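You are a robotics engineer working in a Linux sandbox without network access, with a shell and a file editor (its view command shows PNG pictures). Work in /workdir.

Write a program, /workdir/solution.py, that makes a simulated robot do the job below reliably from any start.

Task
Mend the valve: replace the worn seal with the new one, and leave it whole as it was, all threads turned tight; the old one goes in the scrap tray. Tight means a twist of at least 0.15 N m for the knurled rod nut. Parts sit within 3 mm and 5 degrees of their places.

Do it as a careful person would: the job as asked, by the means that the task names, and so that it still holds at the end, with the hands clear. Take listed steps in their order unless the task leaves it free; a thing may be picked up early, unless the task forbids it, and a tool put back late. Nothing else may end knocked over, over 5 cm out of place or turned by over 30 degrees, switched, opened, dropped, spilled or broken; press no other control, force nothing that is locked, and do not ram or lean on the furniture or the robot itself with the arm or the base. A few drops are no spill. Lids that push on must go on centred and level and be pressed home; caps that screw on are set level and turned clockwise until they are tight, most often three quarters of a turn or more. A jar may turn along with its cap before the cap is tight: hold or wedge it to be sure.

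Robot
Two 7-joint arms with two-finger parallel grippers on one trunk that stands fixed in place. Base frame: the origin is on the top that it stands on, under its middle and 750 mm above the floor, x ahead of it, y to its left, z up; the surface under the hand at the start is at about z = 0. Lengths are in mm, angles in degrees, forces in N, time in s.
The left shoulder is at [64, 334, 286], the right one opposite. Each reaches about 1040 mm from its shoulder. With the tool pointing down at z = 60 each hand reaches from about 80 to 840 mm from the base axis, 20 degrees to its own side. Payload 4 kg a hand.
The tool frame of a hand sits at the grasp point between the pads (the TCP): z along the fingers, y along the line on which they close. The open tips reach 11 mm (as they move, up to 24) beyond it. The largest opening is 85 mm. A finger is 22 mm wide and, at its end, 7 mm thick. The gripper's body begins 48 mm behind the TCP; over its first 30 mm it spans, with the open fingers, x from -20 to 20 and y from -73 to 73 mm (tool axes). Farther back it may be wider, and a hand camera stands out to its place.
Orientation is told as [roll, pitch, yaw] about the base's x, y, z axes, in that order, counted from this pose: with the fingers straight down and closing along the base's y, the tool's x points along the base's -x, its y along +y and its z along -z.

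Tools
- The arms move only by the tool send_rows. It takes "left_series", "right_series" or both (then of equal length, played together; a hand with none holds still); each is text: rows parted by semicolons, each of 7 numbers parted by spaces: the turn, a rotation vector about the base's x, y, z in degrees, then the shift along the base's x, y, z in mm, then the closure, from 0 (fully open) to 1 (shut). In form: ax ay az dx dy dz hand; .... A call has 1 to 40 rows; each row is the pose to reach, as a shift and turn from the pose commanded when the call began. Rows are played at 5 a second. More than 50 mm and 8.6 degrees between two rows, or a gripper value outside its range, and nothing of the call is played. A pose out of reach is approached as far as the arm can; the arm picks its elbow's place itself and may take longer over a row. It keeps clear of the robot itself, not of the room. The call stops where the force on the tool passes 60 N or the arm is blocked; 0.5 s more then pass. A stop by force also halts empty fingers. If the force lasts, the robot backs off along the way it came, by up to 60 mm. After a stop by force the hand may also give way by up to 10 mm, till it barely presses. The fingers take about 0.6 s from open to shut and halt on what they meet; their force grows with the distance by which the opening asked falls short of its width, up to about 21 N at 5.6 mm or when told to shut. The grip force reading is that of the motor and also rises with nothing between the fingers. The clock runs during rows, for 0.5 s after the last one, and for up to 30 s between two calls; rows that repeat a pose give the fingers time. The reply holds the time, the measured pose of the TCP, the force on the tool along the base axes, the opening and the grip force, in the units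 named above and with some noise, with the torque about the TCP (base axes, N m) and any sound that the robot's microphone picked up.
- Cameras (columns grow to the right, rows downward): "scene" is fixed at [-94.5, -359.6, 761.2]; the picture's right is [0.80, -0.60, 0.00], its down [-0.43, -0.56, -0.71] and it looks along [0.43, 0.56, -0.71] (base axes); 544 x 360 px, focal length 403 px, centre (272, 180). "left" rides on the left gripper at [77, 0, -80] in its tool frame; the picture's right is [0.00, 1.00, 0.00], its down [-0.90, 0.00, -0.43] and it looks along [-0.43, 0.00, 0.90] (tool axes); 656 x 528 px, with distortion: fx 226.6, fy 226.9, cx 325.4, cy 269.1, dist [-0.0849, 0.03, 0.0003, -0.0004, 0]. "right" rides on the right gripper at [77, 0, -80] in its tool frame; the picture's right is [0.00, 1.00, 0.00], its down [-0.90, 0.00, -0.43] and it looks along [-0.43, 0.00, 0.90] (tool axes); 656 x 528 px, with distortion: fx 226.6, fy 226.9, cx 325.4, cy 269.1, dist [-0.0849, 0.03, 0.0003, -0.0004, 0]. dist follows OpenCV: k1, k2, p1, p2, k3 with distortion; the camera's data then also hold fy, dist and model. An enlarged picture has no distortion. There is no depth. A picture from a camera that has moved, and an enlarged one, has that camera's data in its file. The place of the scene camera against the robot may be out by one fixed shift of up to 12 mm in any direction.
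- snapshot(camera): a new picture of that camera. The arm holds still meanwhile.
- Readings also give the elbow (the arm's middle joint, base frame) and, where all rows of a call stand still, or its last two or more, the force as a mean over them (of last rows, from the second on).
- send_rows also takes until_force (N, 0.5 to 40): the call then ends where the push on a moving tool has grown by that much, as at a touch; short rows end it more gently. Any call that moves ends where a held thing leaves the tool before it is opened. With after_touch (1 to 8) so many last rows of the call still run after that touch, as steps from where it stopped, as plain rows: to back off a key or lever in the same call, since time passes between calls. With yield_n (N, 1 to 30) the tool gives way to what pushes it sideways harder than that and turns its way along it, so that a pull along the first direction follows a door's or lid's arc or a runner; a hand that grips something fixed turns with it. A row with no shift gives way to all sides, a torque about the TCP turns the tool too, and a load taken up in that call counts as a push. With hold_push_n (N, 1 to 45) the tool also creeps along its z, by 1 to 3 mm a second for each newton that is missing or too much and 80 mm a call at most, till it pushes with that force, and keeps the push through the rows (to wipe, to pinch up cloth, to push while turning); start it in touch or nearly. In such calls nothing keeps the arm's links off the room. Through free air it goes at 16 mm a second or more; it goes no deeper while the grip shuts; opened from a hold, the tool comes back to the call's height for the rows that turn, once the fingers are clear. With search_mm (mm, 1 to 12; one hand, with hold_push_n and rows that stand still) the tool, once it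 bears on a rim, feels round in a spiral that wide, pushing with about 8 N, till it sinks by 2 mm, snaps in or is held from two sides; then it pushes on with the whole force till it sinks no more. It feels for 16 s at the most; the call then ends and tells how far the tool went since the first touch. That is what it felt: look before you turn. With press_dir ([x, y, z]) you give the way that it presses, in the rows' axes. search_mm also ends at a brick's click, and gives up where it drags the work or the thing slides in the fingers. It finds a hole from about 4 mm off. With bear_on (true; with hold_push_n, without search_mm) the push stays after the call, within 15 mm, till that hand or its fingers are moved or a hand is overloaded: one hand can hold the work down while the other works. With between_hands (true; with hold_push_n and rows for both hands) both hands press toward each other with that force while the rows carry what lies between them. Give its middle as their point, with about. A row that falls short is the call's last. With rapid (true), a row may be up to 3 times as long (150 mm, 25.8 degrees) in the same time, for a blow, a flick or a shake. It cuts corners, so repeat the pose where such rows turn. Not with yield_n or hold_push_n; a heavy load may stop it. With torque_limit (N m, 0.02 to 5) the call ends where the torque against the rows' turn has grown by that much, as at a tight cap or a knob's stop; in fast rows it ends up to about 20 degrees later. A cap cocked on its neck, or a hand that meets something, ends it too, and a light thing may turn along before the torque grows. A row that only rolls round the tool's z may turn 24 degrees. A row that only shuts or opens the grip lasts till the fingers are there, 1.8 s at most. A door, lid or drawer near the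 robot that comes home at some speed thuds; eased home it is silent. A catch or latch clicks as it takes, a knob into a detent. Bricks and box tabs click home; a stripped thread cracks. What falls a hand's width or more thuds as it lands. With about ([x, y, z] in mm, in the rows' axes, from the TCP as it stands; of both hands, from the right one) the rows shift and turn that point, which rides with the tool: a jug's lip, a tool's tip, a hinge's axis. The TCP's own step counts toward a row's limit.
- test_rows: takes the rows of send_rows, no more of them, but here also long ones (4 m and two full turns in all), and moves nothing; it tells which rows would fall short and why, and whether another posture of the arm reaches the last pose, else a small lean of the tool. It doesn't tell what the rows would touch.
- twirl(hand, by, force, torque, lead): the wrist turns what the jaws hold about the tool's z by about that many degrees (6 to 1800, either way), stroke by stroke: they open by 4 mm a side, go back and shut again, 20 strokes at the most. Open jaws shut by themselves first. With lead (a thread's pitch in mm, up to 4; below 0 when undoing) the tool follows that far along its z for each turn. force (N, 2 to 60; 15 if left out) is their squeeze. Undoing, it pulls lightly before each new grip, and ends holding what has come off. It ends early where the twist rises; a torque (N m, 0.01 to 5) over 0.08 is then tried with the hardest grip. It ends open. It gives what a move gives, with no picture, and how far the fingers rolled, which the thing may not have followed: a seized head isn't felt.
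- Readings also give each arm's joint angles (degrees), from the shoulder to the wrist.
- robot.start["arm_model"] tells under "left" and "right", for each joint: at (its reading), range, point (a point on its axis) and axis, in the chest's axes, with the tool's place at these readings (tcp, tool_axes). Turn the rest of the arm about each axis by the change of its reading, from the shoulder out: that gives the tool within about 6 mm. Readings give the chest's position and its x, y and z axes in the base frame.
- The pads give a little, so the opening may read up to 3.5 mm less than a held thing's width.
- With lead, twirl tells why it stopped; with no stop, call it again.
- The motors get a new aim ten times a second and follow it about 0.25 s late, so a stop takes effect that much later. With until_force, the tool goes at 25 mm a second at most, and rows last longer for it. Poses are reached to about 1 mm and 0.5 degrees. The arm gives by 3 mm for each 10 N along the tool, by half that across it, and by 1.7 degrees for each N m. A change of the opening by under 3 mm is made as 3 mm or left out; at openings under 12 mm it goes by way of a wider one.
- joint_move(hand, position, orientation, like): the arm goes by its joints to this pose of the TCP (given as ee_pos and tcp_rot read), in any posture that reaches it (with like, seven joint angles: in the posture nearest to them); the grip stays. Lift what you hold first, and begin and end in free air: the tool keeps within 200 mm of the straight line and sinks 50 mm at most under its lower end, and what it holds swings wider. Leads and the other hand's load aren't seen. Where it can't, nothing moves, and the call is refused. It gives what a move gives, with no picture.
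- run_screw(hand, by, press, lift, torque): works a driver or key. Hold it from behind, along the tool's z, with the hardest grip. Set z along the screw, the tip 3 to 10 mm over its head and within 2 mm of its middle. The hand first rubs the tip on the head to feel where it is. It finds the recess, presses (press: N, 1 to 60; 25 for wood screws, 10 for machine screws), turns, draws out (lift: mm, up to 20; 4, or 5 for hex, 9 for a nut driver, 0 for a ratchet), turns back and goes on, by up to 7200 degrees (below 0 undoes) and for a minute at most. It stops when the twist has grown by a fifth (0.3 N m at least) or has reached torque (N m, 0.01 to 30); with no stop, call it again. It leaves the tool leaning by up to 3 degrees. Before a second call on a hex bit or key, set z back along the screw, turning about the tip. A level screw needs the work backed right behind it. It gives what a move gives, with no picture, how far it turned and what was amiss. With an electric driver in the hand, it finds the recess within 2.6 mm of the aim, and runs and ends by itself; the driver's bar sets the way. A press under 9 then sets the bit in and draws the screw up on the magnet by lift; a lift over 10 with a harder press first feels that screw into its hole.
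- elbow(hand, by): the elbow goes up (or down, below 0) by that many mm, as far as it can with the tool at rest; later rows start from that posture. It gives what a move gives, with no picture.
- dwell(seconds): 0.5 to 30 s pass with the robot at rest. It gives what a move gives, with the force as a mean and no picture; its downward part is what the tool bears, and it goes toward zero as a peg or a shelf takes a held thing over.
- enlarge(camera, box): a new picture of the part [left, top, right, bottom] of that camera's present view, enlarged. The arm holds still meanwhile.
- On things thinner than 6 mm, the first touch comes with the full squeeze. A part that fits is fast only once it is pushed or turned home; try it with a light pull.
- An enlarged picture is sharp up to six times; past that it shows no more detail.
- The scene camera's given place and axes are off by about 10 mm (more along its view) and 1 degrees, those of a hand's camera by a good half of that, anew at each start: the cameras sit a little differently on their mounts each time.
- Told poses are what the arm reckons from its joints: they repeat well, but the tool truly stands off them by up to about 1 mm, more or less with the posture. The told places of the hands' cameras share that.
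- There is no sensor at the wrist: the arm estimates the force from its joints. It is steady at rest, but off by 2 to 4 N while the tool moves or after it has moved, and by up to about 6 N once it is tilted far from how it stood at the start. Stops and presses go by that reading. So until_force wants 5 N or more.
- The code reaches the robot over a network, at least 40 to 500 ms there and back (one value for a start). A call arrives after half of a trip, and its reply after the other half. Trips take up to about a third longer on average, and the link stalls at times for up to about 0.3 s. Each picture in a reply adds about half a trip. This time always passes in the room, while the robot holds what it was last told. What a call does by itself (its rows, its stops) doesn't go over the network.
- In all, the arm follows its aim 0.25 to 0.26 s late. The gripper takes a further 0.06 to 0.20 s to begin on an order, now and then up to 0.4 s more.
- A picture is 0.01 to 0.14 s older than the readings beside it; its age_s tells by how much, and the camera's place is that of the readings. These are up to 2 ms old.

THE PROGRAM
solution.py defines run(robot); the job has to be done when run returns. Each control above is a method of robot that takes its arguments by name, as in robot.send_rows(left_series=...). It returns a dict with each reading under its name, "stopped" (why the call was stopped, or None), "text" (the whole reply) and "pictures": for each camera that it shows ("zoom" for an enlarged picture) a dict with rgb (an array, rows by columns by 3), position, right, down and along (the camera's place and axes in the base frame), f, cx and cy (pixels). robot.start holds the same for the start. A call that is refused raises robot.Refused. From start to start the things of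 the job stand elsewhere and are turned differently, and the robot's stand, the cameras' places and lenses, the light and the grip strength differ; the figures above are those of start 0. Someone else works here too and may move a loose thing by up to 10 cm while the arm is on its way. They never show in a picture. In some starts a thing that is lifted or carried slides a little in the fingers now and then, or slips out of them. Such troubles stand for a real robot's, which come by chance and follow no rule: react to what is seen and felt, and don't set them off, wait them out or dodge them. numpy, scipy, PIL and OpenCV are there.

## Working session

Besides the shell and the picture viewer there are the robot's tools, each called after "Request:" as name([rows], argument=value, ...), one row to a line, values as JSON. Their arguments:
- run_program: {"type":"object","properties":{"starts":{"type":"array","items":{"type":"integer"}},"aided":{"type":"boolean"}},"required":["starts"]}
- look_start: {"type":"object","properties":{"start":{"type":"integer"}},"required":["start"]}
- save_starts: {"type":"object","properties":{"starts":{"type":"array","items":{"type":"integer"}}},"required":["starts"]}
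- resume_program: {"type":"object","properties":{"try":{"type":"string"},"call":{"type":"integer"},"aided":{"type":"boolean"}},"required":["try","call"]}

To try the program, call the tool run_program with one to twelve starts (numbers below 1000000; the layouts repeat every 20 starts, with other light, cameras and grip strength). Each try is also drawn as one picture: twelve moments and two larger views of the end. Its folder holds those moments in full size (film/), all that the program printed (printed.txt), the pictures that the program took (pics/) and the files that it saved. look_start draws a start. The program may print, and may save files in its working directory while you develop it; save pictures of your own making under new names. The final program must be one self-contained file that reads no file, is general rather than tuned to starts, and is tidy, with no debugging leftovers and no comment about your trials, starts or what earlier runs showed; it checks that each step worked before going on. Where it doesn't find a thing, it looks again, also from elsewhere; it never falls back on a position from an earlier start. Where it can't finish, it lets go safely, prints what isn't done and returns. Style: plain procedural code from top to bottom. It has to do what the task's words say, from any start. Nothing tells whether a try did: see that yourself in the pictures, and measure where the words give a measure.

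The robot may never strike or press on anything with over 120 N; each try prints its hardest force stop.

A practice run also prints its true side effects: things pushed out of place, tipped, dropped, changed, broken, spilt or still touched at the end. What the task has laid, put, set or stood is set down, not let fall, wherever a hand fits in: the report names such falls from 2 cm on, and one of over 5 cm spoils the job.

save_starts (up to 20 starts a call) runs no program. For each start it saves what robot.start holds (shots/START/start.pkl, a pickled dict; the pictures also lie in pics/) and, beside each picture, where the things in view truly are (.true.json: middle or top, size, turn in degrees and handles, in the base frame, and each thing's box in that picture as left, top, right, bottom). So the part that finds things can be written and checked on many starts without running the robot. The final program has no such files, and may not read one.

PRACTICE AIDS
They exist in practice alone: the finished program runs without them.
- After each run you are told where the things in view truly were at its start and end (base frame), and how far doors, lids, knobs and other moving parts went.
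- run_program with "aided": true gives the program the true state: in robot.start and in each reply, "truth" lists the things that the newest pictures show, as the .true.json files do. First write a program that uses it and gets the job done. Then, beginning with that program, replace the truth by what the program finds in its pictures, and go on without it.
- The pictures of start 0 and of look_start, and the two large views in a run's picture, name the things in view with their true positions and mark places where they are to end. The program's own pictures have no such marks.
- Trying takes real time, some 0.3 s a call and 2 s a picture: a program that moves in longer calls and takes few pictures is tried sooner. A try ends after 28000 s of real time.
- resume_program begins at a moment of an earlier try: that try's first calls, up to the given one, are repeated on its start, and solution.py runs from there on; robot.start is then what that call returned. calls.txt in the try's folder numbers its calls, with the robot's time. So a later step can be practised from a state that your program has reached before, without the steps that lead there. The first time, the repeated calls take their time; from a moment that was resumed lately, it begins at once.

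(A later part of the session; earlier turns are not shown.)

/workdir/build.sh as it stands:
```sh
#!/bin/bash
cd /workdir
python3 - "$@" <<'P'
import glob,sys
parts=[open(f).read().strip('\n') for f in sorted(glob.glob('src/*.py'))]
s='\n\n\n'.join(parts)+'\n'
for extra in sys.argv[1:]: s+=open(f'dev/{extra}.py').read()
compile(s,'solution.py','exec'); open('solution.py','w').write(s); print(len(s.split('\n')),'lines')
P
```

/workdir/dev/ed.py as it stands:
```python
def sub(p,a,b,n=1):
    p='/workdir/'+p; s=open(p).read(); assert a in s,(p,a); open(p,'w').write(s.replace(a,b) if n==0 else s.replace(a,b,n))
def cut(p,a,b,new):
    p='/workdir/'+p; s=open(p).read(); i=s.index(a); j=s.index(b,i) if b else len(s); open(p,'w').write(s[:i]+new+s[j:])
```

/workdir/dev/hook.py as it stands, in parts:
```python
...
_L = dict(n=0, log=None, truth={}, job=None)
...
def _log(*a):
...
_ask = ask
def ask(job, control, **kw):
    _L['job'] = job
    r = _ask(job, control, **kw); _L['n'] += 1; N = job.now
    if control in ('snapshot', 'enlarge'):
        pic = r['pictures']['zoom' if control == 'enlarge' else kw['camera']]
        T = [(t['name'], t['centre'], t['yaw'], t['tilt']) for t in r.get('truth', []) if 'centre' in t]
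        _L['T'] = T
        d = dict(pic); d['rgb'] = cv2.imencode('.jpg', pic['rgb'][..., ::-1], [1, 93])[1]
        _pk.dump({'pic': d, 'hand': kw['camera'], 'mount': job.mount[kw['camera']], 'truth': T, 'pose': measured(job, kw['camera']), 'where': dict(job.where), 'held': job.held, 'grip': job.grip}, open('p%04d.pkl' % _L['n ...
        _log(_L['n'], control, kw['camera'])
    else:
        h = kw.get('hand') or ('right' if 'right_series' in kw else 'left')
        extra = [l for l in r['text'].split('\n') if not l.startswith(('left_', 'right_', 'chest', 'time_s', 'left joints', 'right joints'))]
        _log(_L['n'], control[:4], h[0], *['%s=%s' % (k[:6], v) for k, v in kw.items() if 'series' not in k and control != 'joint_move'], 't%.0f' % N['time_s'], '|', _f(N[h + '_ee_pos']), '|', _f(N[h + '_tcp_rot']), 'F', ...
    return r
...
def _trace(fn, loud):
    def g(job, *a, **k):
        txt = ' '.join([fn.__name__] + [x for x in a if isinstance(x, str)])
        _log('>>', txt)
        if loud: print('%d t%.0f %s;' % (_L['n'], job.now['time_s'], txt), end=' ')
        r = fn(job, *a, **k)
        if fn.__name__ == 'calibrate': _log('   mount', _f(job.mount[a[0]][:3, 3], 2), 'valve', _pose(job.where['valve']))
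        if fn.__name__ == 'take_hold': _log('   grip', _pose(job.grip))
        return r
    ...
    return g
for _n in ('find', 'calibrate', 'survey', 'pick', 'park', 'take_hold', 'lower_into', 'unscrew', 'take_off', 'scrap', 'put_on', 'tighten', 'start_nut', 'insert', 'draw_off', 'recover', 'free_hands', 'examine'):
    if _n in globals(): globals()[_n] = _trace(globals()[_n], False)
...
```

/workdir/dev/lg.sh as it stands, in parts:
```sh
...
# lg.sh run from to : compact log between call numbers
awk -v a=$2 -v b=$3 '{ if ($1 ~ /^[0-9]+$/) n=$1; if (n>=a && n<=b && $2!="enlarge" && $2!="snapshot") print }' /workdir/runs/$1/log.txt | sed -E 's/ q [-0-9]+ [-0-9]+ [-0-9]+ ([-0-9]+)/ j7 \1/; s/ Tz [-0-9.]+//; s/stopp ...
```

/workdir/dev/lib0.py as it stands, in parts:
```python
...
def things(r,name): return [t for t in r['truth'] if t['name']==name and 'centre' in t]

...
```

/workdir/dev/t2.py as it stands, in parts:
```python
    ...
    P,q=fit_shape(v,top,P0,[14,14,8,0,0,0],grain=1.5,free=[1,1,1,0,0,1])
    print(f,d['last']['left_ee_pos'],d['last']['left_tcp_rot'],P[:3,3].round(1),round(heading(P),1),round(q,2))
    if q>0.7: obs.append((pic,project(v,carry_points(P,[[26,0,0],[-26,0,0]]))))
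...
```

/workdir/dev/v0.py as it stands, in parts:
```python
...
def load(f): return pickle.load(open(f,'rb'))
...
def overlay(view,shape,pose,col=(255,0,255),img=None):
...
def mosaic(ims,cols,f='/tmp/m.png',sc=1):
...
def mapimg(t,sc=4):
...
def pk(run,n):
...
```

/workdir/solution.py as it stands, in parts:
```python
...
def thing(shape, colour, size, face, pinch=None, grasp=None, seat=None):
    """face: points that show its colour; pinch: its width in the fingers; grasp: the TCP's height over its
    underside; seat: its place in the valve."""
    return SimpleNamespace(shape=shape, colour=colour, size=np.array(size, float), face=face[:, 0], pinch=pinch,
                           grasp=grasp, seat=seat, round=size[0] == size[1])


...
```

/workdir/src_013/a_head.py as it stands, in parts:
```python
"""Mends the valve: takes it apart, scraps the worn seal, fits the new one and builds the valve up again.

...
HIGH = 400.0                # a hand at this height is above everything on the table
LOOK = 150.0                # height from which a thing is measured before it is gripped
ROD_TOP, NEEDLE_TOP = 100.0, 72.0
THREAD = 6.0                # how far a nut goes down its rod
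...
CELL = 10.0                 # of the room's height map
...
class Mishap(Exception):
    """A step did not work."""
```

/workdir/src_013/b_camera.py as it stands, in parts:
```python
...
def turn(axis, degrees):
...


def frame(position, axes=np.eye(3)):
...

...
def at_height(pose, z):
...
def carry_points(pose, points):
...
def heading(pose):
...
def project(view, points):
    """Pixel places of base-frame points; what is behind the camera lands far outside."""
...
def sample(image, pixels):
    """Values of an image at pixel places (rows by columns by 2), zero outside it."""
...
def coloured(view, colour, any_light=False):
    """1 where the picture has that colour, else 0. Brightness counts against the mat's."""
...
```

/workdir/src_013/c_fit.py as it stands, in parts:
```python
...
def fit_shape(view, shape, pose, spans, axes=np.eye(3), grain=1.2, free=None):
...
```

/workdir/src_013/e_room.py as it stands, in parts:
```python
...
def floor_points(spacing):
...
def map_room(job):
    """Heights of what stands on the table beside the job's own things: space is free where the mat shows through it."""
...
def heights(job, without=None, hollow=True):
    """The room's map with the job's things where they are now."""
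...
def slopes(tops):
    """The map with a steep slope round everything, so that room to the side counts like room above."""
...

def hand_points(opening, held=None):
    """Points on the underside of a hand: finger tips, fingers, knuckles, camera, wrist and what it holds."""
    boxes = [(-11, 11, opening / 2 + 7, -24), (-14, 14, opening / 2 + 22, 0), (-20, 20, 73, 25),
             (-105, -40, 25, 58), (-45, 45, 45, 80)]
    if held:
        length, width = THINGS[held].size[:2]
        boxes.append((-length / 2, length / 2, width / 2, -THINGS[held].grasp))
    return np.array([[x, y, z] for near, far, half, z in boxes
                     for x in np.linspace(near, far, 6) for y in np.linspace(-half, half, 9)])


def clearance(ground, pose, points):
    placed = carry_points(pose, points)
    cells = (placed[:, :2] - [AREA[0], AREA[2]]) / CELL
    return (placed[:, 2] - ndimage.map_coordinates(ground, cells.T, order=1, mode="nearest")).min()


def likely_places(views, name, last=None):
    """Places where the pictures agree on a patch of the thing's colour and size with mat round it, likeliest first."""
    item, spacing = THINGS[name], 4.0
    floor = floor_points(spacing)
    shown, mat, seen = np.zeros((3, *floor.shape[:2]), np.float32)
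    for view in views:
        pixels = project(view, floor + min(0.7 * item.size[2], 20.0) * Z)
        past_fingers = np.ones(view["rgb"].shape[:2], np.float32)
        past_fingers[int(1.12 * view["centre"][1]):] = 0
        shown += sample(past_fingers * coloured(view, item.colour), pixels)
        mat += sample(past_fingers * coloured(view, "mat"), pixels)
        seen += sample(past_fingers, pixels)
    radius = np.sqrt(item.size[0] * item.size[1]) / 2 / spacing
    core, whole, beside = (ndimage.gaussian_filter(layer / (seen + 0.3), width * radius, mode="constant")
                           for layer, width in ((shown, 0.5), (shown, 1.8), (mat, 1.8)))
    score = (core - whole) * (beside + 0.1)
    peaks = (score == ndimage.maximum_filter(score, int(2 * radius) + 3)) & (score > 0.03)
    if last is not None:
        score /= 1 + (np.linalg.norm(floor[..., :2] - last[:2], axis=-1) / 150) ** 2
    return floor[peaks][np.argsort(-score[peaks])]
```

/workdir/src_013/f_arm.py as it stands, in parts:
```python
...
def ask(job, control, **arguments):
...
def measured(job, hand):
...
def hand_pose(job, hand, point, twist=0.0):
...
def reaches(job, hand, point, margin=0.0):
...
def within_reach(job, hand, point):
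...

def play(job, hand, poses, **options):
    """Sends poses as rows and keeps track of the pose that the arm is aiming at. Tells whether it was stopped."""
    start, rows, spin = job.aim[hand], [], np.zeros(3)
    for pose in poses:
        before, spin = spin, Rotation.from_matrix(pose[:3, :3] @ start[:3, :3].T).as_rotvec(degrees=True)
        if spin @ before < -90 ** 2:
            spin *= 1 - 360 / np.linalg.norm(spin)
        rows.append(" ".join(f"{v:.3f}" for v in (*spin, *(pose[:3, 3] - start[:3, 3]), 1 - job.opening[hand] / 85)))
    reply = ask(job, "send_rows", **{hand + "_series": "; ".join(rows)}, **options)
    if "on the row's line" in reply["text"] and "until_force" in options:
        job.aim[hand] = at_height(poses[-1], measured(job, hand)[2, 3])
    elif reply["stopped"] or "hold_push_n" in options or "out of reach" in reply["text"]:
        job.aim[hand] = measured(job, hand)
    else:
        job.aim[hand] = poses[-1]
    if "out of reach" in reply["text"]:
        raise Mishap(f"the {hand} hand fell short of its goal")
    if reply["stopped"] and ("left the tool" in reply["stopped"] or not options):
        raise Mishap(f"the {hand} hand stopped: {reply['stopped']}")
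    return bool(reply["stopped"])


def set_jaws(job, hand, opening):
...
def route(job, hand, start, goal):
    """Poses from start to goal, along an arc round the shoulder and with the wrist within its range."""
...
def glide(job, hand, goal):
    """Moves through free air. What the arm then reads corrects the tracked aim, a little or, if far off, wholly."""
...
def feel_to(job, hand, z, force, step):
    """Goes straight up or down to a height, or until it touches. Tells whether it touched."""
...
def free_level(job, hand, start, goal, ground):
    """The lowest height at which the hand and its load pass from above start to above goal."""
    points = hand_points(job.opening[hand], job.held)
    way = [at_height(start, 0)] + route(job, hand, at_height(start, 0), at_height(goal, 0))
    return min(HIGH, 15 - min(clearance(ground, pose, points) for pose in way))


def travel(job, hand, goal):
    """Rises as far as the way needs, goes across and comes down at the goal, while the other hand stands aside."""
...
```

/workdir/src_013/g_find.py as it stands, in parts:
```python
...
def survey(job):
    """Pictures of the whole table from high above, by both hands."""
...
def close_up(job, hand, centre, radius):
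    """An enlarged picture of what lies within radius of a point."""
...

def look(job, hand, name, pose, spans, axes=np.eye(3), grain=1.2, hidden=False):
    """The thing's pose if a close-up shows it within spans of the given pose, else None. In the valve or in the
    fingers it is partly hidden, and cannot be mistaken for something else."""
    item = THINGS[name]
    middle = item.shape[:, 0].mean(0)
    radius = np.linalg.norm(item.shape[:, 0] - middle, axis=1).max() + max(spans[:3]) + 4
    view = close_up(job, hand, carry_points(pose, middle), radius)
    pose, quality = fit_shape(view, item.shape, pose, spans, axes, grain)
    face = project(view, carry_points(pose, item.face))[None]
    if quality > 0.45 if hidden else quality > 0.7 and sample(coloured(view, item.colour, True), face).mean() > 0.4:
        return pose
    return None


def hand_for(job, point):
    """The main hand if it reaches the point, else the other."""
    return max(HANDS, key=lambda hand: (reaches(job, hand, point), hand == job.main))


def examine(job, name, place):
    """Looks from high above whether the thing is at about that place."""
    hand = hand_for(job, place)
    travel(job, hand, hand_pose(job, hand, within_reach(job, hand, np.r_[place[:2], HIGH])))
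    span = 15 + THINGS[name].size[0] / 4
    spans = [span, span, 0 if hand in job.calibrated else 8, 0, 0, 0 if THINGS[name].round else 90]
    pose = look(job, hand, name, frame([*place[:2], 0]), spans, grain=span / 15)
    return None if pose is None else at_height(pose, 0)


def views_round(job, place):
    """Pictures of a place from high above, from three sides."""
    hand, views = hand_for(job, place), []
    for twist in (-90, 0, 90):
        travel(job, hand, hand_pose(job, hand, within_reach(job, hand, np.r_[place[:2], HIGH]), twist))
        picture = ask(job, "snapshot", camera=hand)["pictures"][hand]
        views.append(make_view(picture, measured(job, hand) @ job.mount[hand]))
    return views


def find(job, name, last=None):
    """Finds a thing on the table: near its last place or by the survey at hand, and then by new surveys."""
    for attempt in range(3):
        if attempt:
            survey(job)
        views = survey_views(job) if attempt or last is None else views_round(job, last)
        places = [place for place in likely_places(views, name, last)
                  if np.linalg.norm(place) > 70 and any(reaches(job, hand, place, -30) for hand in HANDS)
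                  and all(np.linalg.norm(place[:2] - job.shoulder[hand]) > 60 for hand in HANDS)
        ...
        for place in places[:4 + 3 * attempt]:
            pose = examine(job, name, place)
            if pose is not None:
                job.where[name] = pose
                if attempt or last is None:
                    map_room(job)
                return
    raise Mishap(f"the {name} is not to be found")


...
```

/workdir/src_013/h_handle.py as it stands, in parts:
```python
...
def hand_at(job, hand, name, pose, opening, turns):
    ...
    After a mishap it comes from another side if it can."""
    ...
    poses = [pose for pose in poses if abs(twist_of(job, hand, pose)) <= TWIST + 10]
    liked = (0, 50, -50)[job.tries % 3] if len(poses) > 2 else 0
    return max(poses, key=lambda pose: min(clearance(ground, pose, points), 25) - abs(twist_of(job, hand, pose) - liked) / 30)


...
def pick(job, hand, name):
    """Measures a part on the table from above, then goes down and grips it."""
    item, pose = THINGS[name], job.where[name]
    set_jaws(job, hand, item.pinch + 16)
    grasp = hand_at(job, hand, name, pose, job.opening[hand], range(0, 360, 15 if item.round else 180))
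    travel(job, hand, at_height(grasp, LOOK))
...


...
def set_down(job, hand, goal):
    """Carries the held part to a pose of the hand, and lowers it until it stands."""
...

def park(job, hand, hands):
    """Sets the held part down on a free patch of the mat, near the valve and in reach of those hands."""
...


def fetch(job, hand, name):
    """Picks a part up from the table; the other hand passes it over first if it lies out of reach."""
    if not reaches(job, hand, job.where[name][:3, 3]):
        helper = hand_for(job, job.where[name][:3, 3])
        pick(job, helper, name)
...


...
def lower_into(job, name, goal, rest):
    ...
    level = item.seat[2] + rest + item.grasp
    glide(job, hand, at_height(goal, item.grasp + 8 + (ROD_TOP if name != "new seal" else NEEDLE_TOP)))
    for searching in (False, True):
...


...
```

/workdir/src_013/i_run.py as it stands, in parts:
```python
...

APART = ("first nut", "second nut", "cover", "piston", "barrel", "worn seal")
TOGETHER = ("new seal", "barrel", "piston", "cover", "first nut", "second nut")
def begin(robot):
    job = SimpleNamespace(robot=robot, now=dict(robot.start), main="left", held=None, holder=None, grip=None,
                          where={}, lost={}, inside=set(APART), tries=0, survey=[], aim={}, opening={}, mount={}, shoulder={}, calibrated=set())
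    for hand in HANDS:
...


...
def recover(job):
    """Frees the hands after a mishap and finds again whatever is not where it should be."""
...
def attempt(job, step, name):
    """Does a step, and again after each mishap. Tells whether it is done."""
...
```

```bash
cd /workdir; cat > src/b_shapes.py <<'P'
# ---------------------------------------------------------------- shapes
# A shape is a list of edge points: place, direction, a face normal that must look at the camera, and one that must not.

def rim(length, width, corner, degrees):
    """The points of a rounded rectangle whose outward normals lie at those angles, and the normals."""
    normals = np.array([turn(Z, angle + 1e-4) @ X for angle in degrees])
    return np.sign(normals) * [length / 2 - corner, width / 2 - corner, 0] + corner * normals, normals


def loop(length, width, corner, centre, up, out=0.0):
    """A level edge, seen from where the face with the normal up * z + out * outward is seen."""
    both = np.hstack(rim(length, width, corner, range(361)))
    run = np.r_[0, np.cumsum(np.linalg.norm(np.diff(both[:, :3], axis=0), axis=1))]
    marks = np.linspace(0, run[-1], max(20, int(run[-1] / 1.5)), endpoint=False)
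    points, normals = np.hsplit(np.stack([np.interp(marks, run, column) for column in both.T], 1), 2)
    return np.stack([points + centre, np.cross(Z, normals), up * Z + out * normals, 0 * normals], 1)


def ring(diameter, centre, up, out=0.0):
    return loop(diameter, diameter, diameter / 2, centre, up, out)


def prism(length, width, corner, low, high, chamfer):
    """An upright body with rounded corners and chamfered rims, as it shows from above."""
    flanks = [[point + z * Z, Z, turn(Z, way) @ normal, turn(Z, -way) @ normal]
              for point, normal in zip(*rim(length, width, corner, range(5, 360, 10)))
              for z in np.arange(low + chamfer + 0.75, high - chamfer, 1.5) for way in (-5, 5)]
    return np.vstack([loop(length - 2 * chamfer, width - 2 * chamfer, corner - chamfer, high * Z, 1),
                      loop(length, width, corner, (high - chamfer) * Z, 1, 1), flanks,
                      loop(length, width, corner, (low + chamfer) * Z, 0, 1)])


def drum(diameter, low, high, chamfer):
    return prism(diameter, diameter, diameter / 2, low, high, chamfer)


def hole(diameter, centre):
    return np.vstack([ring(diameter + 1.8, centre, 1), ring(diameter, centre - 0.9 * Z, 1, -1)])


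def block(height, bore):
    top = height * Z
    return np.vstack([prism(70, 44, 4.5, 0, height, 0.5), hole(bore, top), hole(6.5, top + 26 * X), hole(6.5, top - 26 * X)])


def moved(shape, shift, axes=np.eye(3)):
    return shape @ axes.T + np.array([shift, [0, 0, 0], [0, 0, 0], [0, 0, 0]])
P
cat > src/d_things.py <<'P'
# ---------------------------------------------------------------- the things

def thing(shape, colour, size, face, pinch=None, grasp=None, seat=None, lies="upright"):
    """face: points that show its colour; pinch: its width in the fingers; grasp: the TCP's height over its
    underside; seat: its place in the valve."""
    return SimpleNamespace(shape=shape, colour=colour, size=np.array(size, float), face=face[:, 0], pinch=pinch,
                           grasp=grasp, seat=seat, lies=lies, round=size[0] == size[1])


def fallen(item, underside, flips, middle=None):
    """The ways in which a part may lie after a fall. On its side it has its top towards -x, and its origin a little
    above its middle. underside: its shape when it is upside down; flips: whether that is another way to lie."""
    length, width, height = item.size
    whole, middle = np.vstack([item.shape, moved(underside, height * Z, turn(X, 180))]), middle or height / 2
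    ways = []
    for spin, across, tall in ((90, length, width), (0, width, length))[:1 if item.round else 2]:
        shape = moved(whole, [middle + 3, 0, tall / 2], turn(Y, -90) @ turn(Z, spin))
        ways.append(thing(shape, item.colour, (2 * max(middle + 3, height - middle - 3), across, tall),
                          loop(6, 10, 2, [3, 0, tall], 1), across, max(tall + 2, 27), item.seat, "on its side"))
    if flips:
        spun = (moved(edges, -3 * X * (not item.round), turn(Z, 90)) for edges in (underside, item.face[:, None].repeat(4, 1)))
        ways.append(thing(next(spun), item.colour, (width, length, height), next(spun), length, item.grasp, item.seat, "upside down"))
    return ways


NUT = np.vstack([drum(21.8, 3, 14, 0.6), hole(6.3, 14 * Z)])
NUT_BELOW = np.vstack([drum(21.8, 0, 11, 0.6), drum(16, 11, 14, 0.3), hole(6.3, 14 * Z)])
NUT_TOP = np.vstack([ring(20.6, 14 * Z, 1), hole(6.3, 14 * Z)])
SEAL = np.vstack([drum(28, 0, 14, 0.7), hole(5.2, 14 * Z)])
PISTON = np.vstack([drum(30, 0, 9, 0.9), drum(12, 9, 29, 0.9)])
VALVE = np.vstack([moved(NUT_TOP, [26, 0, 90]), moved(NUT_TOP, [-26, 0, 90]), ring(10.2, 90 * Z, 1),
                   loop(69.5, 43.5, 4, 90 * Z, 1)])
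THINGS = {
    "valve": thing(VALVE, "dark", (124, 80, 104), loop(30, 32, 8, 90 * Z, 1)),
    "tray": thing(loop(128, 102, 2, 40 * Z, 1), "red", (128, 102, 40), loop(90, 64, 8, 40 * Z, 1)),
    "first nut": thing(NUT, "white", (22, 22, 14), ring(15, 14 * Z, 1), 22, 27, (26, 0, 90)),
    "second nut": thing(NUT, "white", (22, 22, 14), ring(15, 14 * Z, 1), 22, 27, (-26, 0, 90)),
    "cover": thing(block(16, 12.6), "dark", (70, 44, 16), loop(40, 32, 8, 16 * Z, 1), 44, 27, (0, 0, 74)),
    "piston": thing(PISTON, "brass", (30, 30, 29), ring(6, 29 * Z, 1), 12, 40, (0, 0, 61)),
    "barrel": thing(block(28, 30.5), "blue", (70, 44, 28), loop(40, 38, 8, 28 * Z, 1), 44, 32, (0, 0, 46)),
    "worn seal": thing(SEAL, "brown", (28, 28, 14), ring(18, 14 * Z, 1), 28, 30, (0, 0, 42)),
    "new seal": thing(SEAL, "white", (28, 28, 14), ring(18, 14 * Z, 1), 28, 30, (0, 0, 42)),
}
FALLEN = {
    "first nut": fallen(THINGS["first nut"], NUT_BELOW, True, 8.5),
    "second nut": fallen(THINGS["second nut"], NUT_BELOW, True, 8.5),
    "cover": fallen(THINGS["cover"], block(16, 12.6), False),
    "piston": fallen(THINGS["piston"], np.vstack([drum(30, 20, 29, 0.9), hole(5.3, 29 * Z)]), False, 4.5),
    "barrel": fallen(THINGS["barrel"], block(28, 28.5), True),
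    "worn seal": fallen(THINGS["worn seal"], SEAL, False),
    "new seal": fallen(THINGS["new seal"], SEAL, False),
}
P
python3 - <<'P'
exec(open('/workdir/dev/ed.py').read())
import re
# the way a thing lies now
for f in ('e_room','f_arm','g_find','h_handle','i_run'):
    p=f'/workdir/src/{f}.py'; s=open(p).read(); s=s.replace('THINGS[','job.things['); open(p,'w').write(s)
cut('src/e_room.py','def hand_points','def clearance','''def hand_points(opening, held=None, wrist=False):
    """Points on the underside of a hand: finger tips, fingers, knuckles, camera, body, what it holds and its wrist."""
    boxes = [(-11, 11, opening / 2 + 7, -24), (-14, 14, opening / 2 + 22, 0), (-20, 20, 73, 25),
             (-105, -40, 25, 58), (-45, 45, 45, 80)]
    if held:
        boxes.append((-held.size[0] / 2, held.size[0] / 2, held.size[1] / 2, -held.grasp))
    if wrist:
        boxes += [(-55, 55, 70, z) for z in range(120, 381, 20)]
    return np.array([[x, y, z] for near, far, half, z in boxes
                     for x in np.linspace(near, far, 6) for y in np.linspace(-half, half, 9)])


''')
sub('src/e_room.py','item, spacing = job.things[name], 4.0','item, spacing = THINGS[name], 4.0')
sub('src/f_arm.py','hand_points(job.opening[hand], job.held)','hand_points(job.opening[hand], job.things.get(job.held))')
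cut('src/f_arm.py','def play','    reply = ask','''def series(job, hand, poses):
    """Poses as the rows of a call, by the name of their argument."""
    start, rows, spin = job.aim[hand], [], np.zeros(3)
    for pose in poses:
        before, spin = spin, Rotation.from_matrix(pose[:3, :3] @ start[:3, :3].T).as_rotvec(degrees=True)
        if spin @ before < -90 ** 2:
            spin *= 1 - 360 / np.linalg.norm(spin)
        rows.append(" ".join(f"{v:.3f}" for v in (*spin, *(pose[:3, 3] - start[:3, 3]), 1 - job.opening[hand] / 85)))
    return {hand + "_series": "; ".join(rows)}


def play(job, hand, poses, **options):
    """Sends poses as rows and keeps track of the pose that the arm is aiming at. Tells whether it was stopped."""
''')
sub('src/f_arm.py','''**{hand + "_series": "; ".join(rows)}, **options)''','**series(job, hand, poses), **options)')
cut('src/g_find.py','def look(','def hand_for','''def view_of(job, hand, item, pose, spans):
    middle = item.shape[:, 0].mean(0)
    radius = np.linalg.norm(item.shape[:, 0] - middle, axis=1).max() + max(spans[:3]) + 4
    return close_up(job, hand, carry_points(pose, middle), radius)


def has_colour(view, item, pose):
    return sample(coloured(view, item.colour, True), project(view, carry_points(pose, item.face))[None]).mean() > 0.4


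def look(job, hand, name, pose, spans, axes=np.eye(3), grain=1.2, hidden=False):
    """The thing's pose if a close-up shows it within spans of the given pose, else None. In the valve or in the
    fingers it is partly hidden, and cannot be mistaken for something else."""
    item = job.things[name]
    view = view_of(job, hand, item, pose, spans)
    pose, quality = fit_shape(view, item.shape, pose, spans, axes, grain)
    return pose if (quality > 0.45 if hidden else quality > 0.7 and has_colour(view, item, pose)) else None


''')
cut('src/g_find.py','def examine(','def views_round','''def examine(job, name, place):
    """Looks from high above whether the thing is at about that place, and notes where and how it lies."""
    hand, guess = hand_for(job, place), frame([*place[:2], 0])
    travel(job, hand, hand_pose(job, hand, within_reach(job, hand, np.r_[place[:2], HIGH])))
    span = 15 + THINGS[name].size[0] / 4
    view, best = view_of(job, hand, THINGS[name], guess, [span]), 0.7
    for item in [THINGS[name]] + (FALLEN[name] if name in job.lost and name in FALLEN else []):
        spin = 0 if item.round else 180 if item.lies == "on its side" else 90
        pose, quality = fit_shape(view, item.shape, guess, [span, span, 0 if hand in job.calibrated else 8, 0, 0, spin],
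                                  grain=span / 15)
        if quality > best and has_colour(view, item, pose):
            best, job.things[name], job.where[name] = quality, item, at_height(pose, 0)
    return name in job.where


''')
sub('src/g_find.py','''            pose = examine(job, name, place)
            if pose is not None:
                job.where[name] = pose
''','''            if examine(job, name, place):
''')
sub('src/i_run.py','''        pose = examine(job, name, place)
        if pose is None:
            find(job, name, place)
        else:
            job.where[name] = pose
''','''        if not examine(job, name, place):
            find(job, name, place)
''')
sub('src/i_run.py','where={}, lost={},','things=dict(THINGS), where={}, lost={},')
sub('src/h_handle.py','''    liked = (0, 50, -50)[job.tries % 3] if len(poses) > 2 else 0
''','''    if job.things[name].lies == "on its side":
        return poses[0]
    liked = (0, 50, -50)[job.tries % 3] if len(poses) > 2 else 0
''')
cut('src/h_handle.py','def park(','def fetch','''def free_places(job, tops, radius):
    """Places on the mat with that much room round them, the nearest to the valve first."""
    places = floor_points(CELL)[ndimage.distance_transform_edt(tops == 0) * CELL > radius]
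    return places[np.argsort(np.linalg.norm(places - job.where["valve"][:3, 3], axis=1))]


def park(job, hand, hands, twists=(0, -30, 30, -60, 60, -90, 90)):
    """Sets the held part down on a free patch of the mat, near the valve and in reach of those hands."""
    item, tops, start = job.things[job.held], heights(job, hollow=False), job.aim[hand]
    ground, points = slopes(tops), hand_points(item.pinch + 16)
    places = [place for place in free_places(job, tops, item.size[:2].max() / 2 + 35)
              if all(reaches(job, each, place, 20) for each in hands)]
    low = max(free_level(job, hand, start, start, ground) + 5, 170)
    for margin, ceiling in ((25, low), (10, HIGH)):
        for place, twist in itertools.product(places[:400], twists):
            goal = hand_pose(job, hand, place + item.grasp * Z, twist)
            if clearance(ground, goal, points) > margin and free_level(job, hand, start, goal, ground) <= ceiling:
                return set_down(job, hand, goal)
    raise Mishap(f"there is no free place for the {job.held}")


def tip_over(job, hand):
    """Leans the hand far back, camera up, and sets the held part down so that it settles a quarter turn further on."""
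    name, item, tops = job.held, job.things[job.held], heights(job, hollow=False)
    ground, points = slopes(tops), hand_points(item.pinch + 16, item, wrist=True)
    lean = frame([0, 0, 0], turn(Y, TIP))
    edges = carry_points(lean @ job.grip, item.shape[:, 0])
    level = 3 - min(edges[:, 2].min(), carry_points(lean, [[11, 0, -24], [40, 0, 80]])[:, 2].min())
    for place, twist in itertools.product(free_places(job, tops, item.size.max() / 2 + 45), (-60, 60, -30, 30, -90, 90, 0)):
        above = hand_pose(job, hand, place + 200 * Z, twist)
        goal = at_height(above @ lean, level)
        wrist = carry_points(goal, WRIST * Z)
        forearm = np.linspace(wrist - 60 * Z, [*job.shoulder[hand], 750], 12)[:6]
        if (reaches(job, hand, place, 30) and reaches(job, hand, wrist, 60)
                and min(clearance(ground, goal, points), clearance(ground, np.eye(4), forearm)) > 25):
            travel(job, hand, above)
            way = route(job, hand, above, above @ lean) + route(job, hand, above @ lean, goal)
            if "short" not in ask(job, "test_rows", **series(job, hand, way))["text"]:
                break
    else:
        raise Mishap(f"there is no room to turn the {name} over")
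    glide(job, hand, above @ lean)
    glide(job, hand, at_height(goal, level + 30))
    feel_to(job, hand, level, 8, 3)
    job.held, job.lost[name] = None, carry_points(measured(job, hand) @ job.grip, item.size[2] / 2 * Z)
    set_jaws(job, hand, min(85, item.pinch + 16))
    glide(job, hand, above @ lean)
    glide(job, hand, above)


def stand_up(job, name):
    """Puts a part that has fallen over back on its underside."""
    for _ in range(6):
        if job.things[name].lies == "upright":
            return
        hand = hand_for(job, job.where[name][:3, 3])
        pick(job, hand, name)
        if job.things[name].lies == "on its side" and abs(heading(job.grip)) > 90:
            park(job, hand, [hand], (-110, 110, -80, 80))
        else:
            tip_over(job, hand)
            find(job, name, job.lost[name])
            del job.lost[name]
    raise Mishap(f"the {name} does not stay upright")


''')
sub('src/h_handle.py','''    if not reaches(job, hand, job.where[name][:3, 3]):
        helper''','''    stand_up(job, name)
    if not reaches(job, hand, job.where[name][:3, 3]):
        helper''')
sub('src/h_handle.py','set_jaws(job, hand, item.pinch + 16)\n    grasp = hand_at','set_jaws(job, hand, min(85, item.pinch + 16))\n    grasp = hand_at')
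sub('src/a_head.py','ROD_TOP, NEEDLE','TIP = 68.0                  # how far the hand leans to turn a fallen part over\nWRIST = 310.0               # from the TCP to the middle of the wrist\nROD_TOP, NEEDLE')
P
./build.sh hook
python3 - <<'P'
exec(open('/workdir/dev/v0.py').read())
ims=[]
for n in (219,247):
    v=pk('013_start0',n)['view']
    for it in [THINGS['first nut']]+FALLEN['first nut']:
        t=time.time(); span=20
        P,q=fit_shape(v,it.shape,frame([104,132,0]),[span,span,0,0,0,0 if it.round else 180],grain=span/15)
        print(it.lies,P[:3,3].round(1),round(heading(P)),round(q,2),has_colour(v,it,P),round(time.time()-t,1))
        u=project(v,np.array([106,130,11.])).astype(int); im=overlay(v,it.shape,P)[u[1]-60:u[1]+60,u[0]-60:u[0]+60]; ims.append(cv2.resize(im,None,fx=2.5,fy=2.5))
mosaic(ims,6,sc=0.75)
P
```

```text
1184 lines
upright [103.8 128.2   0. ] 0 0.58 True 0.1
on its side [102.9 128.4   0. ] 18 0.77 True 0.9
upside down [106.8 129.7   0. ] 0 0.59 True 0.0
upright [103.5 128.3   0. ] 0 0.54 True 0.1
on its side [102.5 128.6   0. ] 18 0.76 True 0.8
upside down [106.5 129.9   0. ] 0 0.57 True 0.0
```

View /tmp/m.png

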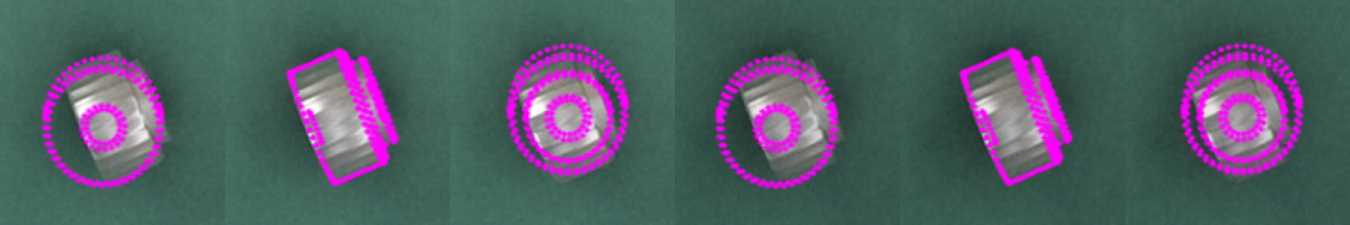

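```bash
cd /workdir; python3 - <<'P'
exec(open('/workdir/dev/ed.py').read())
cut('src/d_things.py','def fallen','NUT = ','''def fallen(item, underside, flips, middle):
    """The ways in which a part may lie after a fall. On its side it has its top towards -x, and its origin at the
    height middle of its axis. underside: its shape upside down; flips: whether that is another way to lie."""
    length, width, height = item.size
    whole = np.vstack([item.shape, moved(underside, height * Z, turn(X, 180))])
    outline = whole[(whole[:, 0, :2] * whole[:, 2, :2]).sum(1) > 0]
    ways = [thing(moved(outline, [middle, 0, tall / 2], turn(Y, -90) @ turn(Z, spin)), item.colour,
                  (2 * max(middle, height - middle), across, tall), loop(6, 10, 2, [3, 0, tall], 1),
                  across, max(tall + 2, 27), item.seat, "on its side")
            for spin, across, tall in ((90, length, width), (0, width, length))[:1 if item.round else 2]]
    if flips:
        ways.append(thing(moved(underside, 0 * Z, turn(Z, 90)), item.colour, (width, length, height), item.face,
                          length, item.grasp, item.seat, "upside down"))
    return ways


''')
sub('src/d_things.py','face=face[:, 0]','face=face')
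sub('src/g_find.py','carry_points(pose, item.face)','carry_points(pose, item.face[:, 0])')
cut('src/d_things.py','FALLEN = ',None,'''FALLEN = {name: fallen(THINGS[name], underside, flips, middle) for name, underside, flips, middle in (
    ("first nut", NUT_BELOW, True, 11), ("second nut", NUT_BELOW, True, 11), ("cover", block(16, 12.6), False, 11),
    ("piston", drum(30, 20, 29, 0.9), False, 7.5), ("barrel", block(28, 28.5), True, 17),
    ("worn seal", SEAL, False, 10), ("new seal", SEAL, False, 10))}
''')
sub('dev/hook.py',"    r = _ask(job, control, **kw); _L['n'] += 1; N = job.now\n","    r = _ask(job, control, **kw); _L['n'] += 1; N = job.now\n    if control == 'test_rows': _log(_L['n'], 'test', r['text'][:300].replace('\\n', ' ')); return r\n")
sub('dev/hook.py',"'free_hands', 'examine')","'free_hands', 'examine', 'tip_over', 'stand_up')")
sub('dev/hook.py',"        if fn.__name__ == 'take_hold'","        if fn.__name__ == 'examine': _log('     seen', r, job.things[a[0]].lies, [t[1:] for t in _L['T'] if (a[0].split()[-1] if 'seal' not in a[0] else a[0]) in t[0]])\n        if fn.__name__ == 'take_hold'")
P
cat > dev/x_tip.py <<'P'


# ======== experiment: every part through every posture
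def _shots(job, name, place):
    hand = hand_for(job, place)
    for tw, z in ((-60, 150), (60, 150)):
        travel(job, hand, hand_pose(job, hand, within_reach(job, hand, np.r_[place[:2], z]), tw))
        close_up(job, hand, np.r_[place[:2], 15], 25 + THINGS[name].size[0] / 2)
        _log('     SHOT', name, [t[1:] for t in _L['T'] if (name.split()[-1] if 'seal' not in name else name) in t[0]])
def _turned(job, name, spin, shift, **kw):
    it = job.things[name]; d = dict(vars(it)); R = turn(Z, spin)
    d.update(shape=moved(it.shape, shift, R), face=moved(it.face, shift, R), **kw)
    if spin == 90: d['size'] = it.size[[1, 0, 2]]; d['pinch'] = it.size[0]
    job.things[name] = SimpleNamespace(**d); job.where[name] = job.where[name] @ np.linalg.inv(frame(shift, R))
def _one(job, name, tip):
    global TIP
    hand = hand_for(job, job.where[name][:3, 3]); pick(job, hand, name); TIP = tip
    try: tip_over(job, hand)
    finally: TIP = 68.0
    _shots(job, name, job.lost[name]); find(job, name, job.lost[name]); del job.lost[name]
    print(name, job.things[name].lies, end='; ')
def _exercise(job, name):
    _log('>> EXERCISE', name)
    if name in ('cover', 'barrel'): _turned(job, name, 90, 10 * X)
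    if name == 'piston': _turned(job, name, 0, 0 * X, pinch=30, grasp=27)
    _one(job, name, 80 if name == 'cover' else 72)
    if name != 'piston' and job.things[name].lies == 'on its side':
        _turned(job, name, 180, -6 * X); _one(job, name, 68)
    stand_up(job, name); print('stood', end='; ')
def run(robot):
    job = begin(robot)
    try:
        x = robot.start['left_ee_pos'][0]
        for step, name in [(get_ready, 'things')] + [(take_off, n) for n in APART]:
            assert attempt(job, step, name)
            todo = {'things': ['new seal'], 'first nut': ['first nut'], 'second nut': []}.get(name, [name])
            for n in todo:
                try: _exercise(job, n)
                except Mishap as m:
                    print('M', m, end='; ')
                    try: recover(job)
                    except Mishap as m: print('M2', m, end='; '); job.lost.clear()
    except Exception as e:
        _log(_tb.format_exc()); print('EXC', repr(e)[:200])
P
./build.sh hook x_tip
```

```text
1225 lines
```

Request:
run_program(starts=[0,2,4], aided=true)

```text
start 0: the program ran to its end; ended at 826 s after 377 calls; force stops 0; side effects: none; picture: runs/014_start0/film.png
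truly, at the start (base frame, mm): new seal middle [262.0, 207.0, 7.0], turned 9.0 degrees; air barrel middle [240.0, 72.0, 60.0], turned -90.0 degrees; brass piston middle [240.0, 72.0, 76.0], turned -90.0 degrees; end cover middle [240.0, 72.0, 82.0], turned -90.0 degrees; knurled rod nut middle [240.0, 98.0, 97.0], turned -90.0 degrees; knurled rod nut middle [240.0, 46.0, 97.0], turned -90.0 degrees; scrap tray top [279.0, -92.0, 4.0], turned -66.0 degrees; valve leaflet middle [507.0, 203.0, 133.0], turned -100.0 degrees; scrap tray middle [279.0, -92.0, 20.0], turned -66.0 degrees; parts box middle [690.0, 542.0, 23.0], turned -97.0 degrees; supply carton middle [665.0, -408.0, 55.0], turned -87.0 degrees
truly, at the end (base frame, mm): new seal middle [239.0, 180.0, 7.0], turned 35.0 degrees; air barrel middle [230.0, 269.0, 14.0], turned 164.0 degrees; brass piston middle [159.0, -70.0, 15.0], turned -171.0 degrees; end cover middle [315.0, 201.0, 8.0], turned 154.0 degrees; knurled rod nut middle [159.0, 120.0, 7.0], turned 116.0 degrees; knurled rod nut middle [149.0, 0.0, 7.0], turned 71.0 degrees; worn seal middle [400.0, -110.0, 7.0], turned -177.0 degrees; scrap tray top [279.0, -92.0, 4.0], turned -66.0 degrees
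[call 89] M there is no room to turn the new seal over; [call 174] M there is no room to turn the first nut over; [call 251] Mishap: the right hand stopped: stopped in row 10 (right hand): the held thing left the tool; the commanded pose is now the measured one.
[call 280] M there is no room to turn the cover over; [call 313] M there is no room to turn the piston over; [call 340] M the right hand fell short of its goal; [call 342] M2 the right hand fell short of its goal; [call 366] M there is no room to turn the worn seal over;

start 2: the program ran to its end; ended at 1027 s after 385 calls; force stops 0; side effects: none; picture: runs/014_start2/film.png
truly, at the start (base frame, mm): new seal middle [230.0, -244.0, 7.0], turned -143.0 degrees; air barrel middle [380.0, 13.0, 60.0], turned 45.0 degrees; brass piston middle [380.0, 13.0, 76.0], turned 45.0 degrees; end cover middle [380.0, 13.0, 82.0], turned 45.0 degrees; knurled rod nut middle [362.0, -6.0, 97.0], turned 45.0 degrees; knurled rod nut middle [399.0, 31.0, 97.0], turned 45.0 degrees; scrap tray top [581.0, 204.0, 4.0], turned 45.0 degrees; valve leaflet middle [252.0, 208.0, 133.0], turned 43.0 degrees; scrap tray middle [581.0, 204.0, 20.0], turned 45.0 degrees
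truly, at the end (base frame, mm): new seal middle [230.0, -244.0, 7.0], turned -143.0 degrees; air barrel middle [300.0, -141.0, 14.0], turned 177.0 degrees; brass piston middle [380.0, -111.0, 15.0], turned -54.0 degrees; end cover middle [488.0, 105.0, 8.0], turned 121.0 degrees; knurled rod nut middle [300.0, -60.0, 7.0], turned 61.0 degrees; knurled rod nut middle [431.0, -60.0, 7.0], turned 164.0 degrees; worn seal middle [450.0, -120.0, 7.0], turned -34.0 degrees; scrap tray top [581.0, 204.0, 4.0], turned 45.0 degrees; supply carton middle [419.0, 653.0, 55.0], turned 48.0 degrees
[call 79] M the left hand fell short of its goal; [call 160] M there is no room to turn the first nut over; [call 259] M there is no room to turn the cover over; [call 278] Mishap: the left hand stopped: stopped in row 6 (left hand): the held thing left the tool; the commanded pose is now the measured one.
[call 307] M there is no room to turn the piston over; [call 341] M there is no room to turn the barrel over; [call 374] M there is no room to turn the worn seal over;

start 4: the program ran to its end; ended at 1186 s after 580 calls; force stops 0; side effects: none; picture: runs/014_start4/film.png
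truly, at the start (base frame, mm): new seal middle [402.0, 235.0, 7.0], turned 11.0 degrees; air barrel middle [240.0, 22.0, 60.0], turned -90.0 degrees; brass piston middle [240.0, 22.0, 76.0], turned -90.0 degrees; end cover middle [240.0, 22.0, 82.0], turned -90.0 degrees; knurled rod nut middle [240.0, 48.0, 97.0], turned -90.0 degrees; knurled rod nut middle [240.0, -4.0, 97.0], turned -90.0 degrees; scrap tray top [144.0, -194.0, 4.0], turned -62.0 degrees; valve leaflet middle [576.0, -1.0, 133.0], turned -82.0 degrees
truly, at the end (base frame, mm): 
new seal on its side; new seal upright; stood; first nut upside down; [call 244] M the first nut is not where it was; cover on its side; cover upright; stood; [call 468] M the left hand fell short of its goal; [call 469] M2 the left hand fell short of its goal; barrel on its side; [call 540] M the left hand fell short of its goal; [call 541] M2 the left hand fell short of its goal; [call 579] M the left hand fell short of its goal; [call 580] M2 the left hand fell short of its goal;
```

```bash
cd /workdir
for s in 0 2 4; do echo == $s; grep -c " test " runs/014_start$s/log.txt; grep " test " runs/014_start$s/log.txt | cut -c1-260 | head -4; grep "out of reach" runs/014_start$s/log.txt | cut -c1-330 | head -5; done
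```

```text
== 0
0
340 send r t755 | 230.1 268.5 368.8 | -0.4 -0.2 164.2 F -0.2 0.0 -0.8 Tz 0.04 w 85.0 0.1 q 74 -5 5 -90 right hand out of reach, approached as far as the arm can: row 8 (row 8: joint 6 at its end (1 is at the shoulder); short by 31.0 mm and 0.0 degrees)
342 send r t757 | 229.4 267.4 371.5 | -0.8 0.0 164.2 F -0.2 -1.6 -1.8 Tz 0.07 w 85.0 0.0 q 74 -5 5 -90 right hand out of reach, approached as far as the arm can: row 1 (row 1: joint 6 at its end (1 is at the shoulder); short by 28.0 mm and 0.0 degrees)
== 2
0
79 send l t213 | 226.4 -244.6 399.6 | 0.3 0.4 154.1 F 1.6 0.3 -0.5 Tz -0.12 w 43.5 0.1 q 74 2 -2 -48 left hand out of reach, approached as far as the arm can: row 7 (row 7: joint 6 at its end (1 is at the shoulder); short by 3.0 mm and 4.0 degrees)
== 4
9
89 test every row is in reach
122 test every row is in reach
220 test every row is in reach
376 test every row is in reach
468 send l t972 | 380.1 -211.8 355.3 | 0.2 0.1 -179.7 F 1.0 0.5 -1.7 Tz -0.07 w 45.6 0.0 q 60 15 -14 -58 left hand out of reach, approached as far as the arm can: row 7 (row 7: joint 6 at its end (1 is at the shoulder); short by 13.0 mm and 0.0 degrees)
469 send l t972 | 379.9 -211.1 357.6 | 0.2 0.1 -179.7 F 2.0 -0.1 -0.9 Tz -0.13 w 45.6 0.0 q 60 15 -14 -59 left hand out of reach, approached as far as the arm can: row 1 (row 1: joint 6 at its end (1 is at the shoulder); short by 20.0 mm and 0.0 degrees)
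540 send l t1113 | 370.1 -192.2 388.8 | 0.5 0.1 -179.5 F -0.6 0.0 -0.6 Tz -0.05 w 85.2 0.1 q 59 0 -0 -60 left hand out of reach, approached as far as the arm can: row 8 (row 8: joint 6 at its end (1 is at the shoulder); short by 12.0 mm and 0.0 degrees)
541 send l t1114 | 369.3 -191.6 391.6 | 0.5 0.1 -179.5 F 0.0 0.3 -0.4 Tz -0.11 w 85.2 0.1 q 59 0 -1 -60 left hand out of reach, approached as far as the arm can: row 1 (row 1: joint 6 at its end (1 is at the shoulder); short by 8.0 mm and 0.0 degrees)
579 send l t1185 | 376.3 -214.6 355.9 | 0.2 0.1 -180.0 F 0.1 0.7 -0.6 Tz 0.14 w 44.9 0.1 q 60 -3 3 -60 left hand out of reach, approached as far as the arm can: row 7 (row 7: joint 6 at its end (1 is at the shoulder); short by 13.0 mm and 0.0 degrees)
```

```bash
cd /workdir; awk '/>> EXERCISE new seal/{f=1} f{print; c++} c>48{exit}' runs/014_start4/log.txt | grep -v "enlarge\|snapshot" | sed -E 's/ Tz [-0-9.]+//; s/send //' | cut -c1-170
```

```text
>> EXERCISE new seal
>> pick left new seal
78 l t176 | 403.2 233.5 399.8 | 0.0 0.2 164.3 F 0.4 -0.3 0.3 w 43.5 0.1 q 16 1 -0 0
79 l t178 | 402.8 234.8 399.6 | 0.1 0.2 -164.8 F -0.1 0.1 0.0 w 43.5 0.1 q 18 3 -0 -30
80 l t180 | 401.5 234.6 150.0 | 0.0 0.1 -164.8 F -1.5 -1.5 0.2 w 43.5 0.0 q 19 5 -2 -28
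     fit 402.09 234.71 0.00 y0.0 t0.0 -> 401.90 234.68 0.00 y0.0 t0.0 q1.00
     look new seal OK [([402.0, 235.0, 7.0], 11.0, 0)]
82 l t182 | 401.7 234.6 150.3 | 0.0 0.2 -164.8 F -1.9 -1.5 -0.1 w 43.5 0.1 q 19 5 -2 -28
83 l t183 | 401.8 235.0 69.6 | 0.0 0.2 -164.8 F -0.3 0.6 -0.4 w 43.5 0.0 q 18 4 -4 -27
84 l until_=8 t186 | 402.0 234.9 30.0 | 0.0 0.2 -164.8 F 0.8 0.3 -0.1 w 43.5 0.0 q 18 3 -4 -26
85 l t187 | 401.9 234.9 29.9 | 0.1 0.2 -165.0 F 0.8 0.4 -0.3 w 28.1 22.9 q 17 3 -4 -26
>> take_hold left new seal
     fit 401.90 234.68 -0.00 y0.0 t0.0 -> 401.81 235.03 -0.49 y0.0 t0.0 q0.95
     look new seal OK [([402.0, 235.0, 7.0], 11.0, 0)]
   grip 0.16 -0.20 -30.39 y165.0 t0.2
>> tip_over left
87 l t190 | 402.3 235.1 200.5 | 0.1 0.2 -165.0 F 0.6 0.3 0.4 w 28.1 23.2 q 20 5 -1 -29
88 l t194 | 329.9 89.6 200.1 | 0.0 0.0 78.1 F 1.7 0.7 0.2 w 28.1 23.0 q 23 -23 8 52
89 test every row is in reach
90 l t197 | 330.4 90.2 199.7 | 0.0 71.9 78.4 F 1.0 0.6 -0.6 w 28.1 22.5 q -47 -59 -38 136
91 l t198 | 329.6 89.3 55.1 | 0.0 71.8 78.4 F 0.4 0.0 -2.8 w 28.1 22.8 q -43 -47 -30 148
92 l until_=8 t201 | 329.8 89.9 26.1 | 0.1 71.9 78.5 F 1.6 -0.4 -2.4 w 28.1 23.2 q -43 -44 -29 151
93 l t203 | 329.8 90.0 26.1 | 0.0 71.9 78.4 F 1.9 -0.5 -2.0 w 44.0 0.1 q -43 -44 -29 151
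94 l t205 | 329.3 90.4 200.1 | 0.0 71.8 78.4 F 1.7 0.9 -2.3 w 44.0 0.1 q -47 -59 -38 136
95 l t208 | 331.1 90.3 200.2 | 0.0 0.1 78.5 F -0.3 -0.9 1.5 w 44.0 0.0 q 26 -19 6 54
96 l t209 | 325.4 67.8 199.7 | 0.0 0.1 75.4 F 2.0 0.9 -0.7 w 44.0 0.1 q 28 -20 7 53
97 l t210 | 325.3 67.8 150.2 | 0.1 0.1 75.4 F 0.9 1.3 0.7 w 44.0 0.1 q 30 -19 10 50
     SHOT new seal [([327.0, 75.0, 14.0], 171.0, 90)]
99 l t214 | 325.8 68.7 150.1 | 0.2 0.1 -164.8 F 0.3 1.1 -0.1 w 44.0 0.1 q 51 9 -4 -55
     SHOT new seal [([327.0, 75.0, 14.0], 171.0, 90)]
>> find new seal
101 l t217 | 325.6 68.1 400.9 | 0.2 0.1 -164.9 F 0.8 0.2 -0.2 w 44.0 0.2 q 52 9 -1 -58
102 l t222 | 325.1 68.0 399.9 | -0.2 0.1 45.5 F 1.0 1.5 0.2 w 44.0 0.1 q 42 -2 0 90
104 l t226 | 325.6 68.0 399.3 | 0.0 -0.1 135.6 F 1.1 0.2 0.9 w 44.0 0.0 q 48 4 -1 1
106 l t229 | 325.7 68.0 399.8 | 0.2 -0.2 -134.8 F 1.6 0.6 -0.5 w 44.0 0.1 q 53 10 -2 -88
>> examine new seal
108 l t233 | 327.8 75.8 400.1 | -0.1 -0.2 136.4 F -0.3 0.3 0.7 w 44.0 0.0 q 48 5 -1 1
     fit 328.00 76.00 0.00 y0.0 t0.0 -> 327.18 80.00 0.00 y0.0 t0.0 q0.44
     fit 328.00 76.00 0.00 y0.0 t0.0 -> 327.40 77.58 0.00 y-100.2 t0.0 q0.89
     seen True on its side [([327.0, 75.0, 14.0], 171.0, 90)]
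>> pick left new seal
```

```bash
cd /workdir; cat >> dev/v0.py <<'P'
def rebuild(run,n):
    """job as it stood at picture n"""
    L=open(f'/workdir/runs/{run}/log.txt').read().split('\n')
    ns=[int(l.split()[0]) for l in L if ' snapshot ' in l][:8]
    have=sorted(int(f[-8:-4]) for f in glob.glob(f'/workdir/runs/{run}/p*.pkl'))
    n=max(k for k in have if k<=n); d=pk(run,n)
    cal=[int(L[i+1].split()[0]) for i,l in enumerate(L) if l.startswith('>> take_off first')][0]
    job=SimpleNamespace(things=dict(THINGS),where=dict(pk(run,max(k for k in have if k<=cal+6))['where']),mount={},survey=[],shoulder={'left':np.array([64,334.]),'right':np.array([64,-334.])},held=None,tries=0,opening={'left':0,'right':0},aim={})
    for k in [k for k in have if k<cal+6]:
        e=load(f'/workdir/runs/{run}/p{k:04d}.pkl'); job.mount[e['hand']]=e['mount']
    for k in ns:
        e=pk(run,k); job.survey.append((e['hand'],e['pose'],e['pic']))
    map_room(job); job.where=dict(d['where']); job.aim[d['hand']]=d['pose']; job.hand=d['hand']; job.held=d['held']; job.grip=d['grip']
    return job
P
python3 - <<'P'
exec(open('/workdir/dev/v0.py').read())
ims=[]
for r,n in (('014_start0',313),('014_start2',307),('014_start4',376)):
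    job=rebuild(r,n); ims.append(mapimg(heights(job,hollow=False),4)); print(job.hand,job.held)
mosaic(ims,3)
P
```

```text
Traceback (most recent call last):
  File "<stdin>", line 4, in <module>
  File "<string>", line 36, in rebuild
ValueError: invalid literal for int() with base 10: '>>'
```

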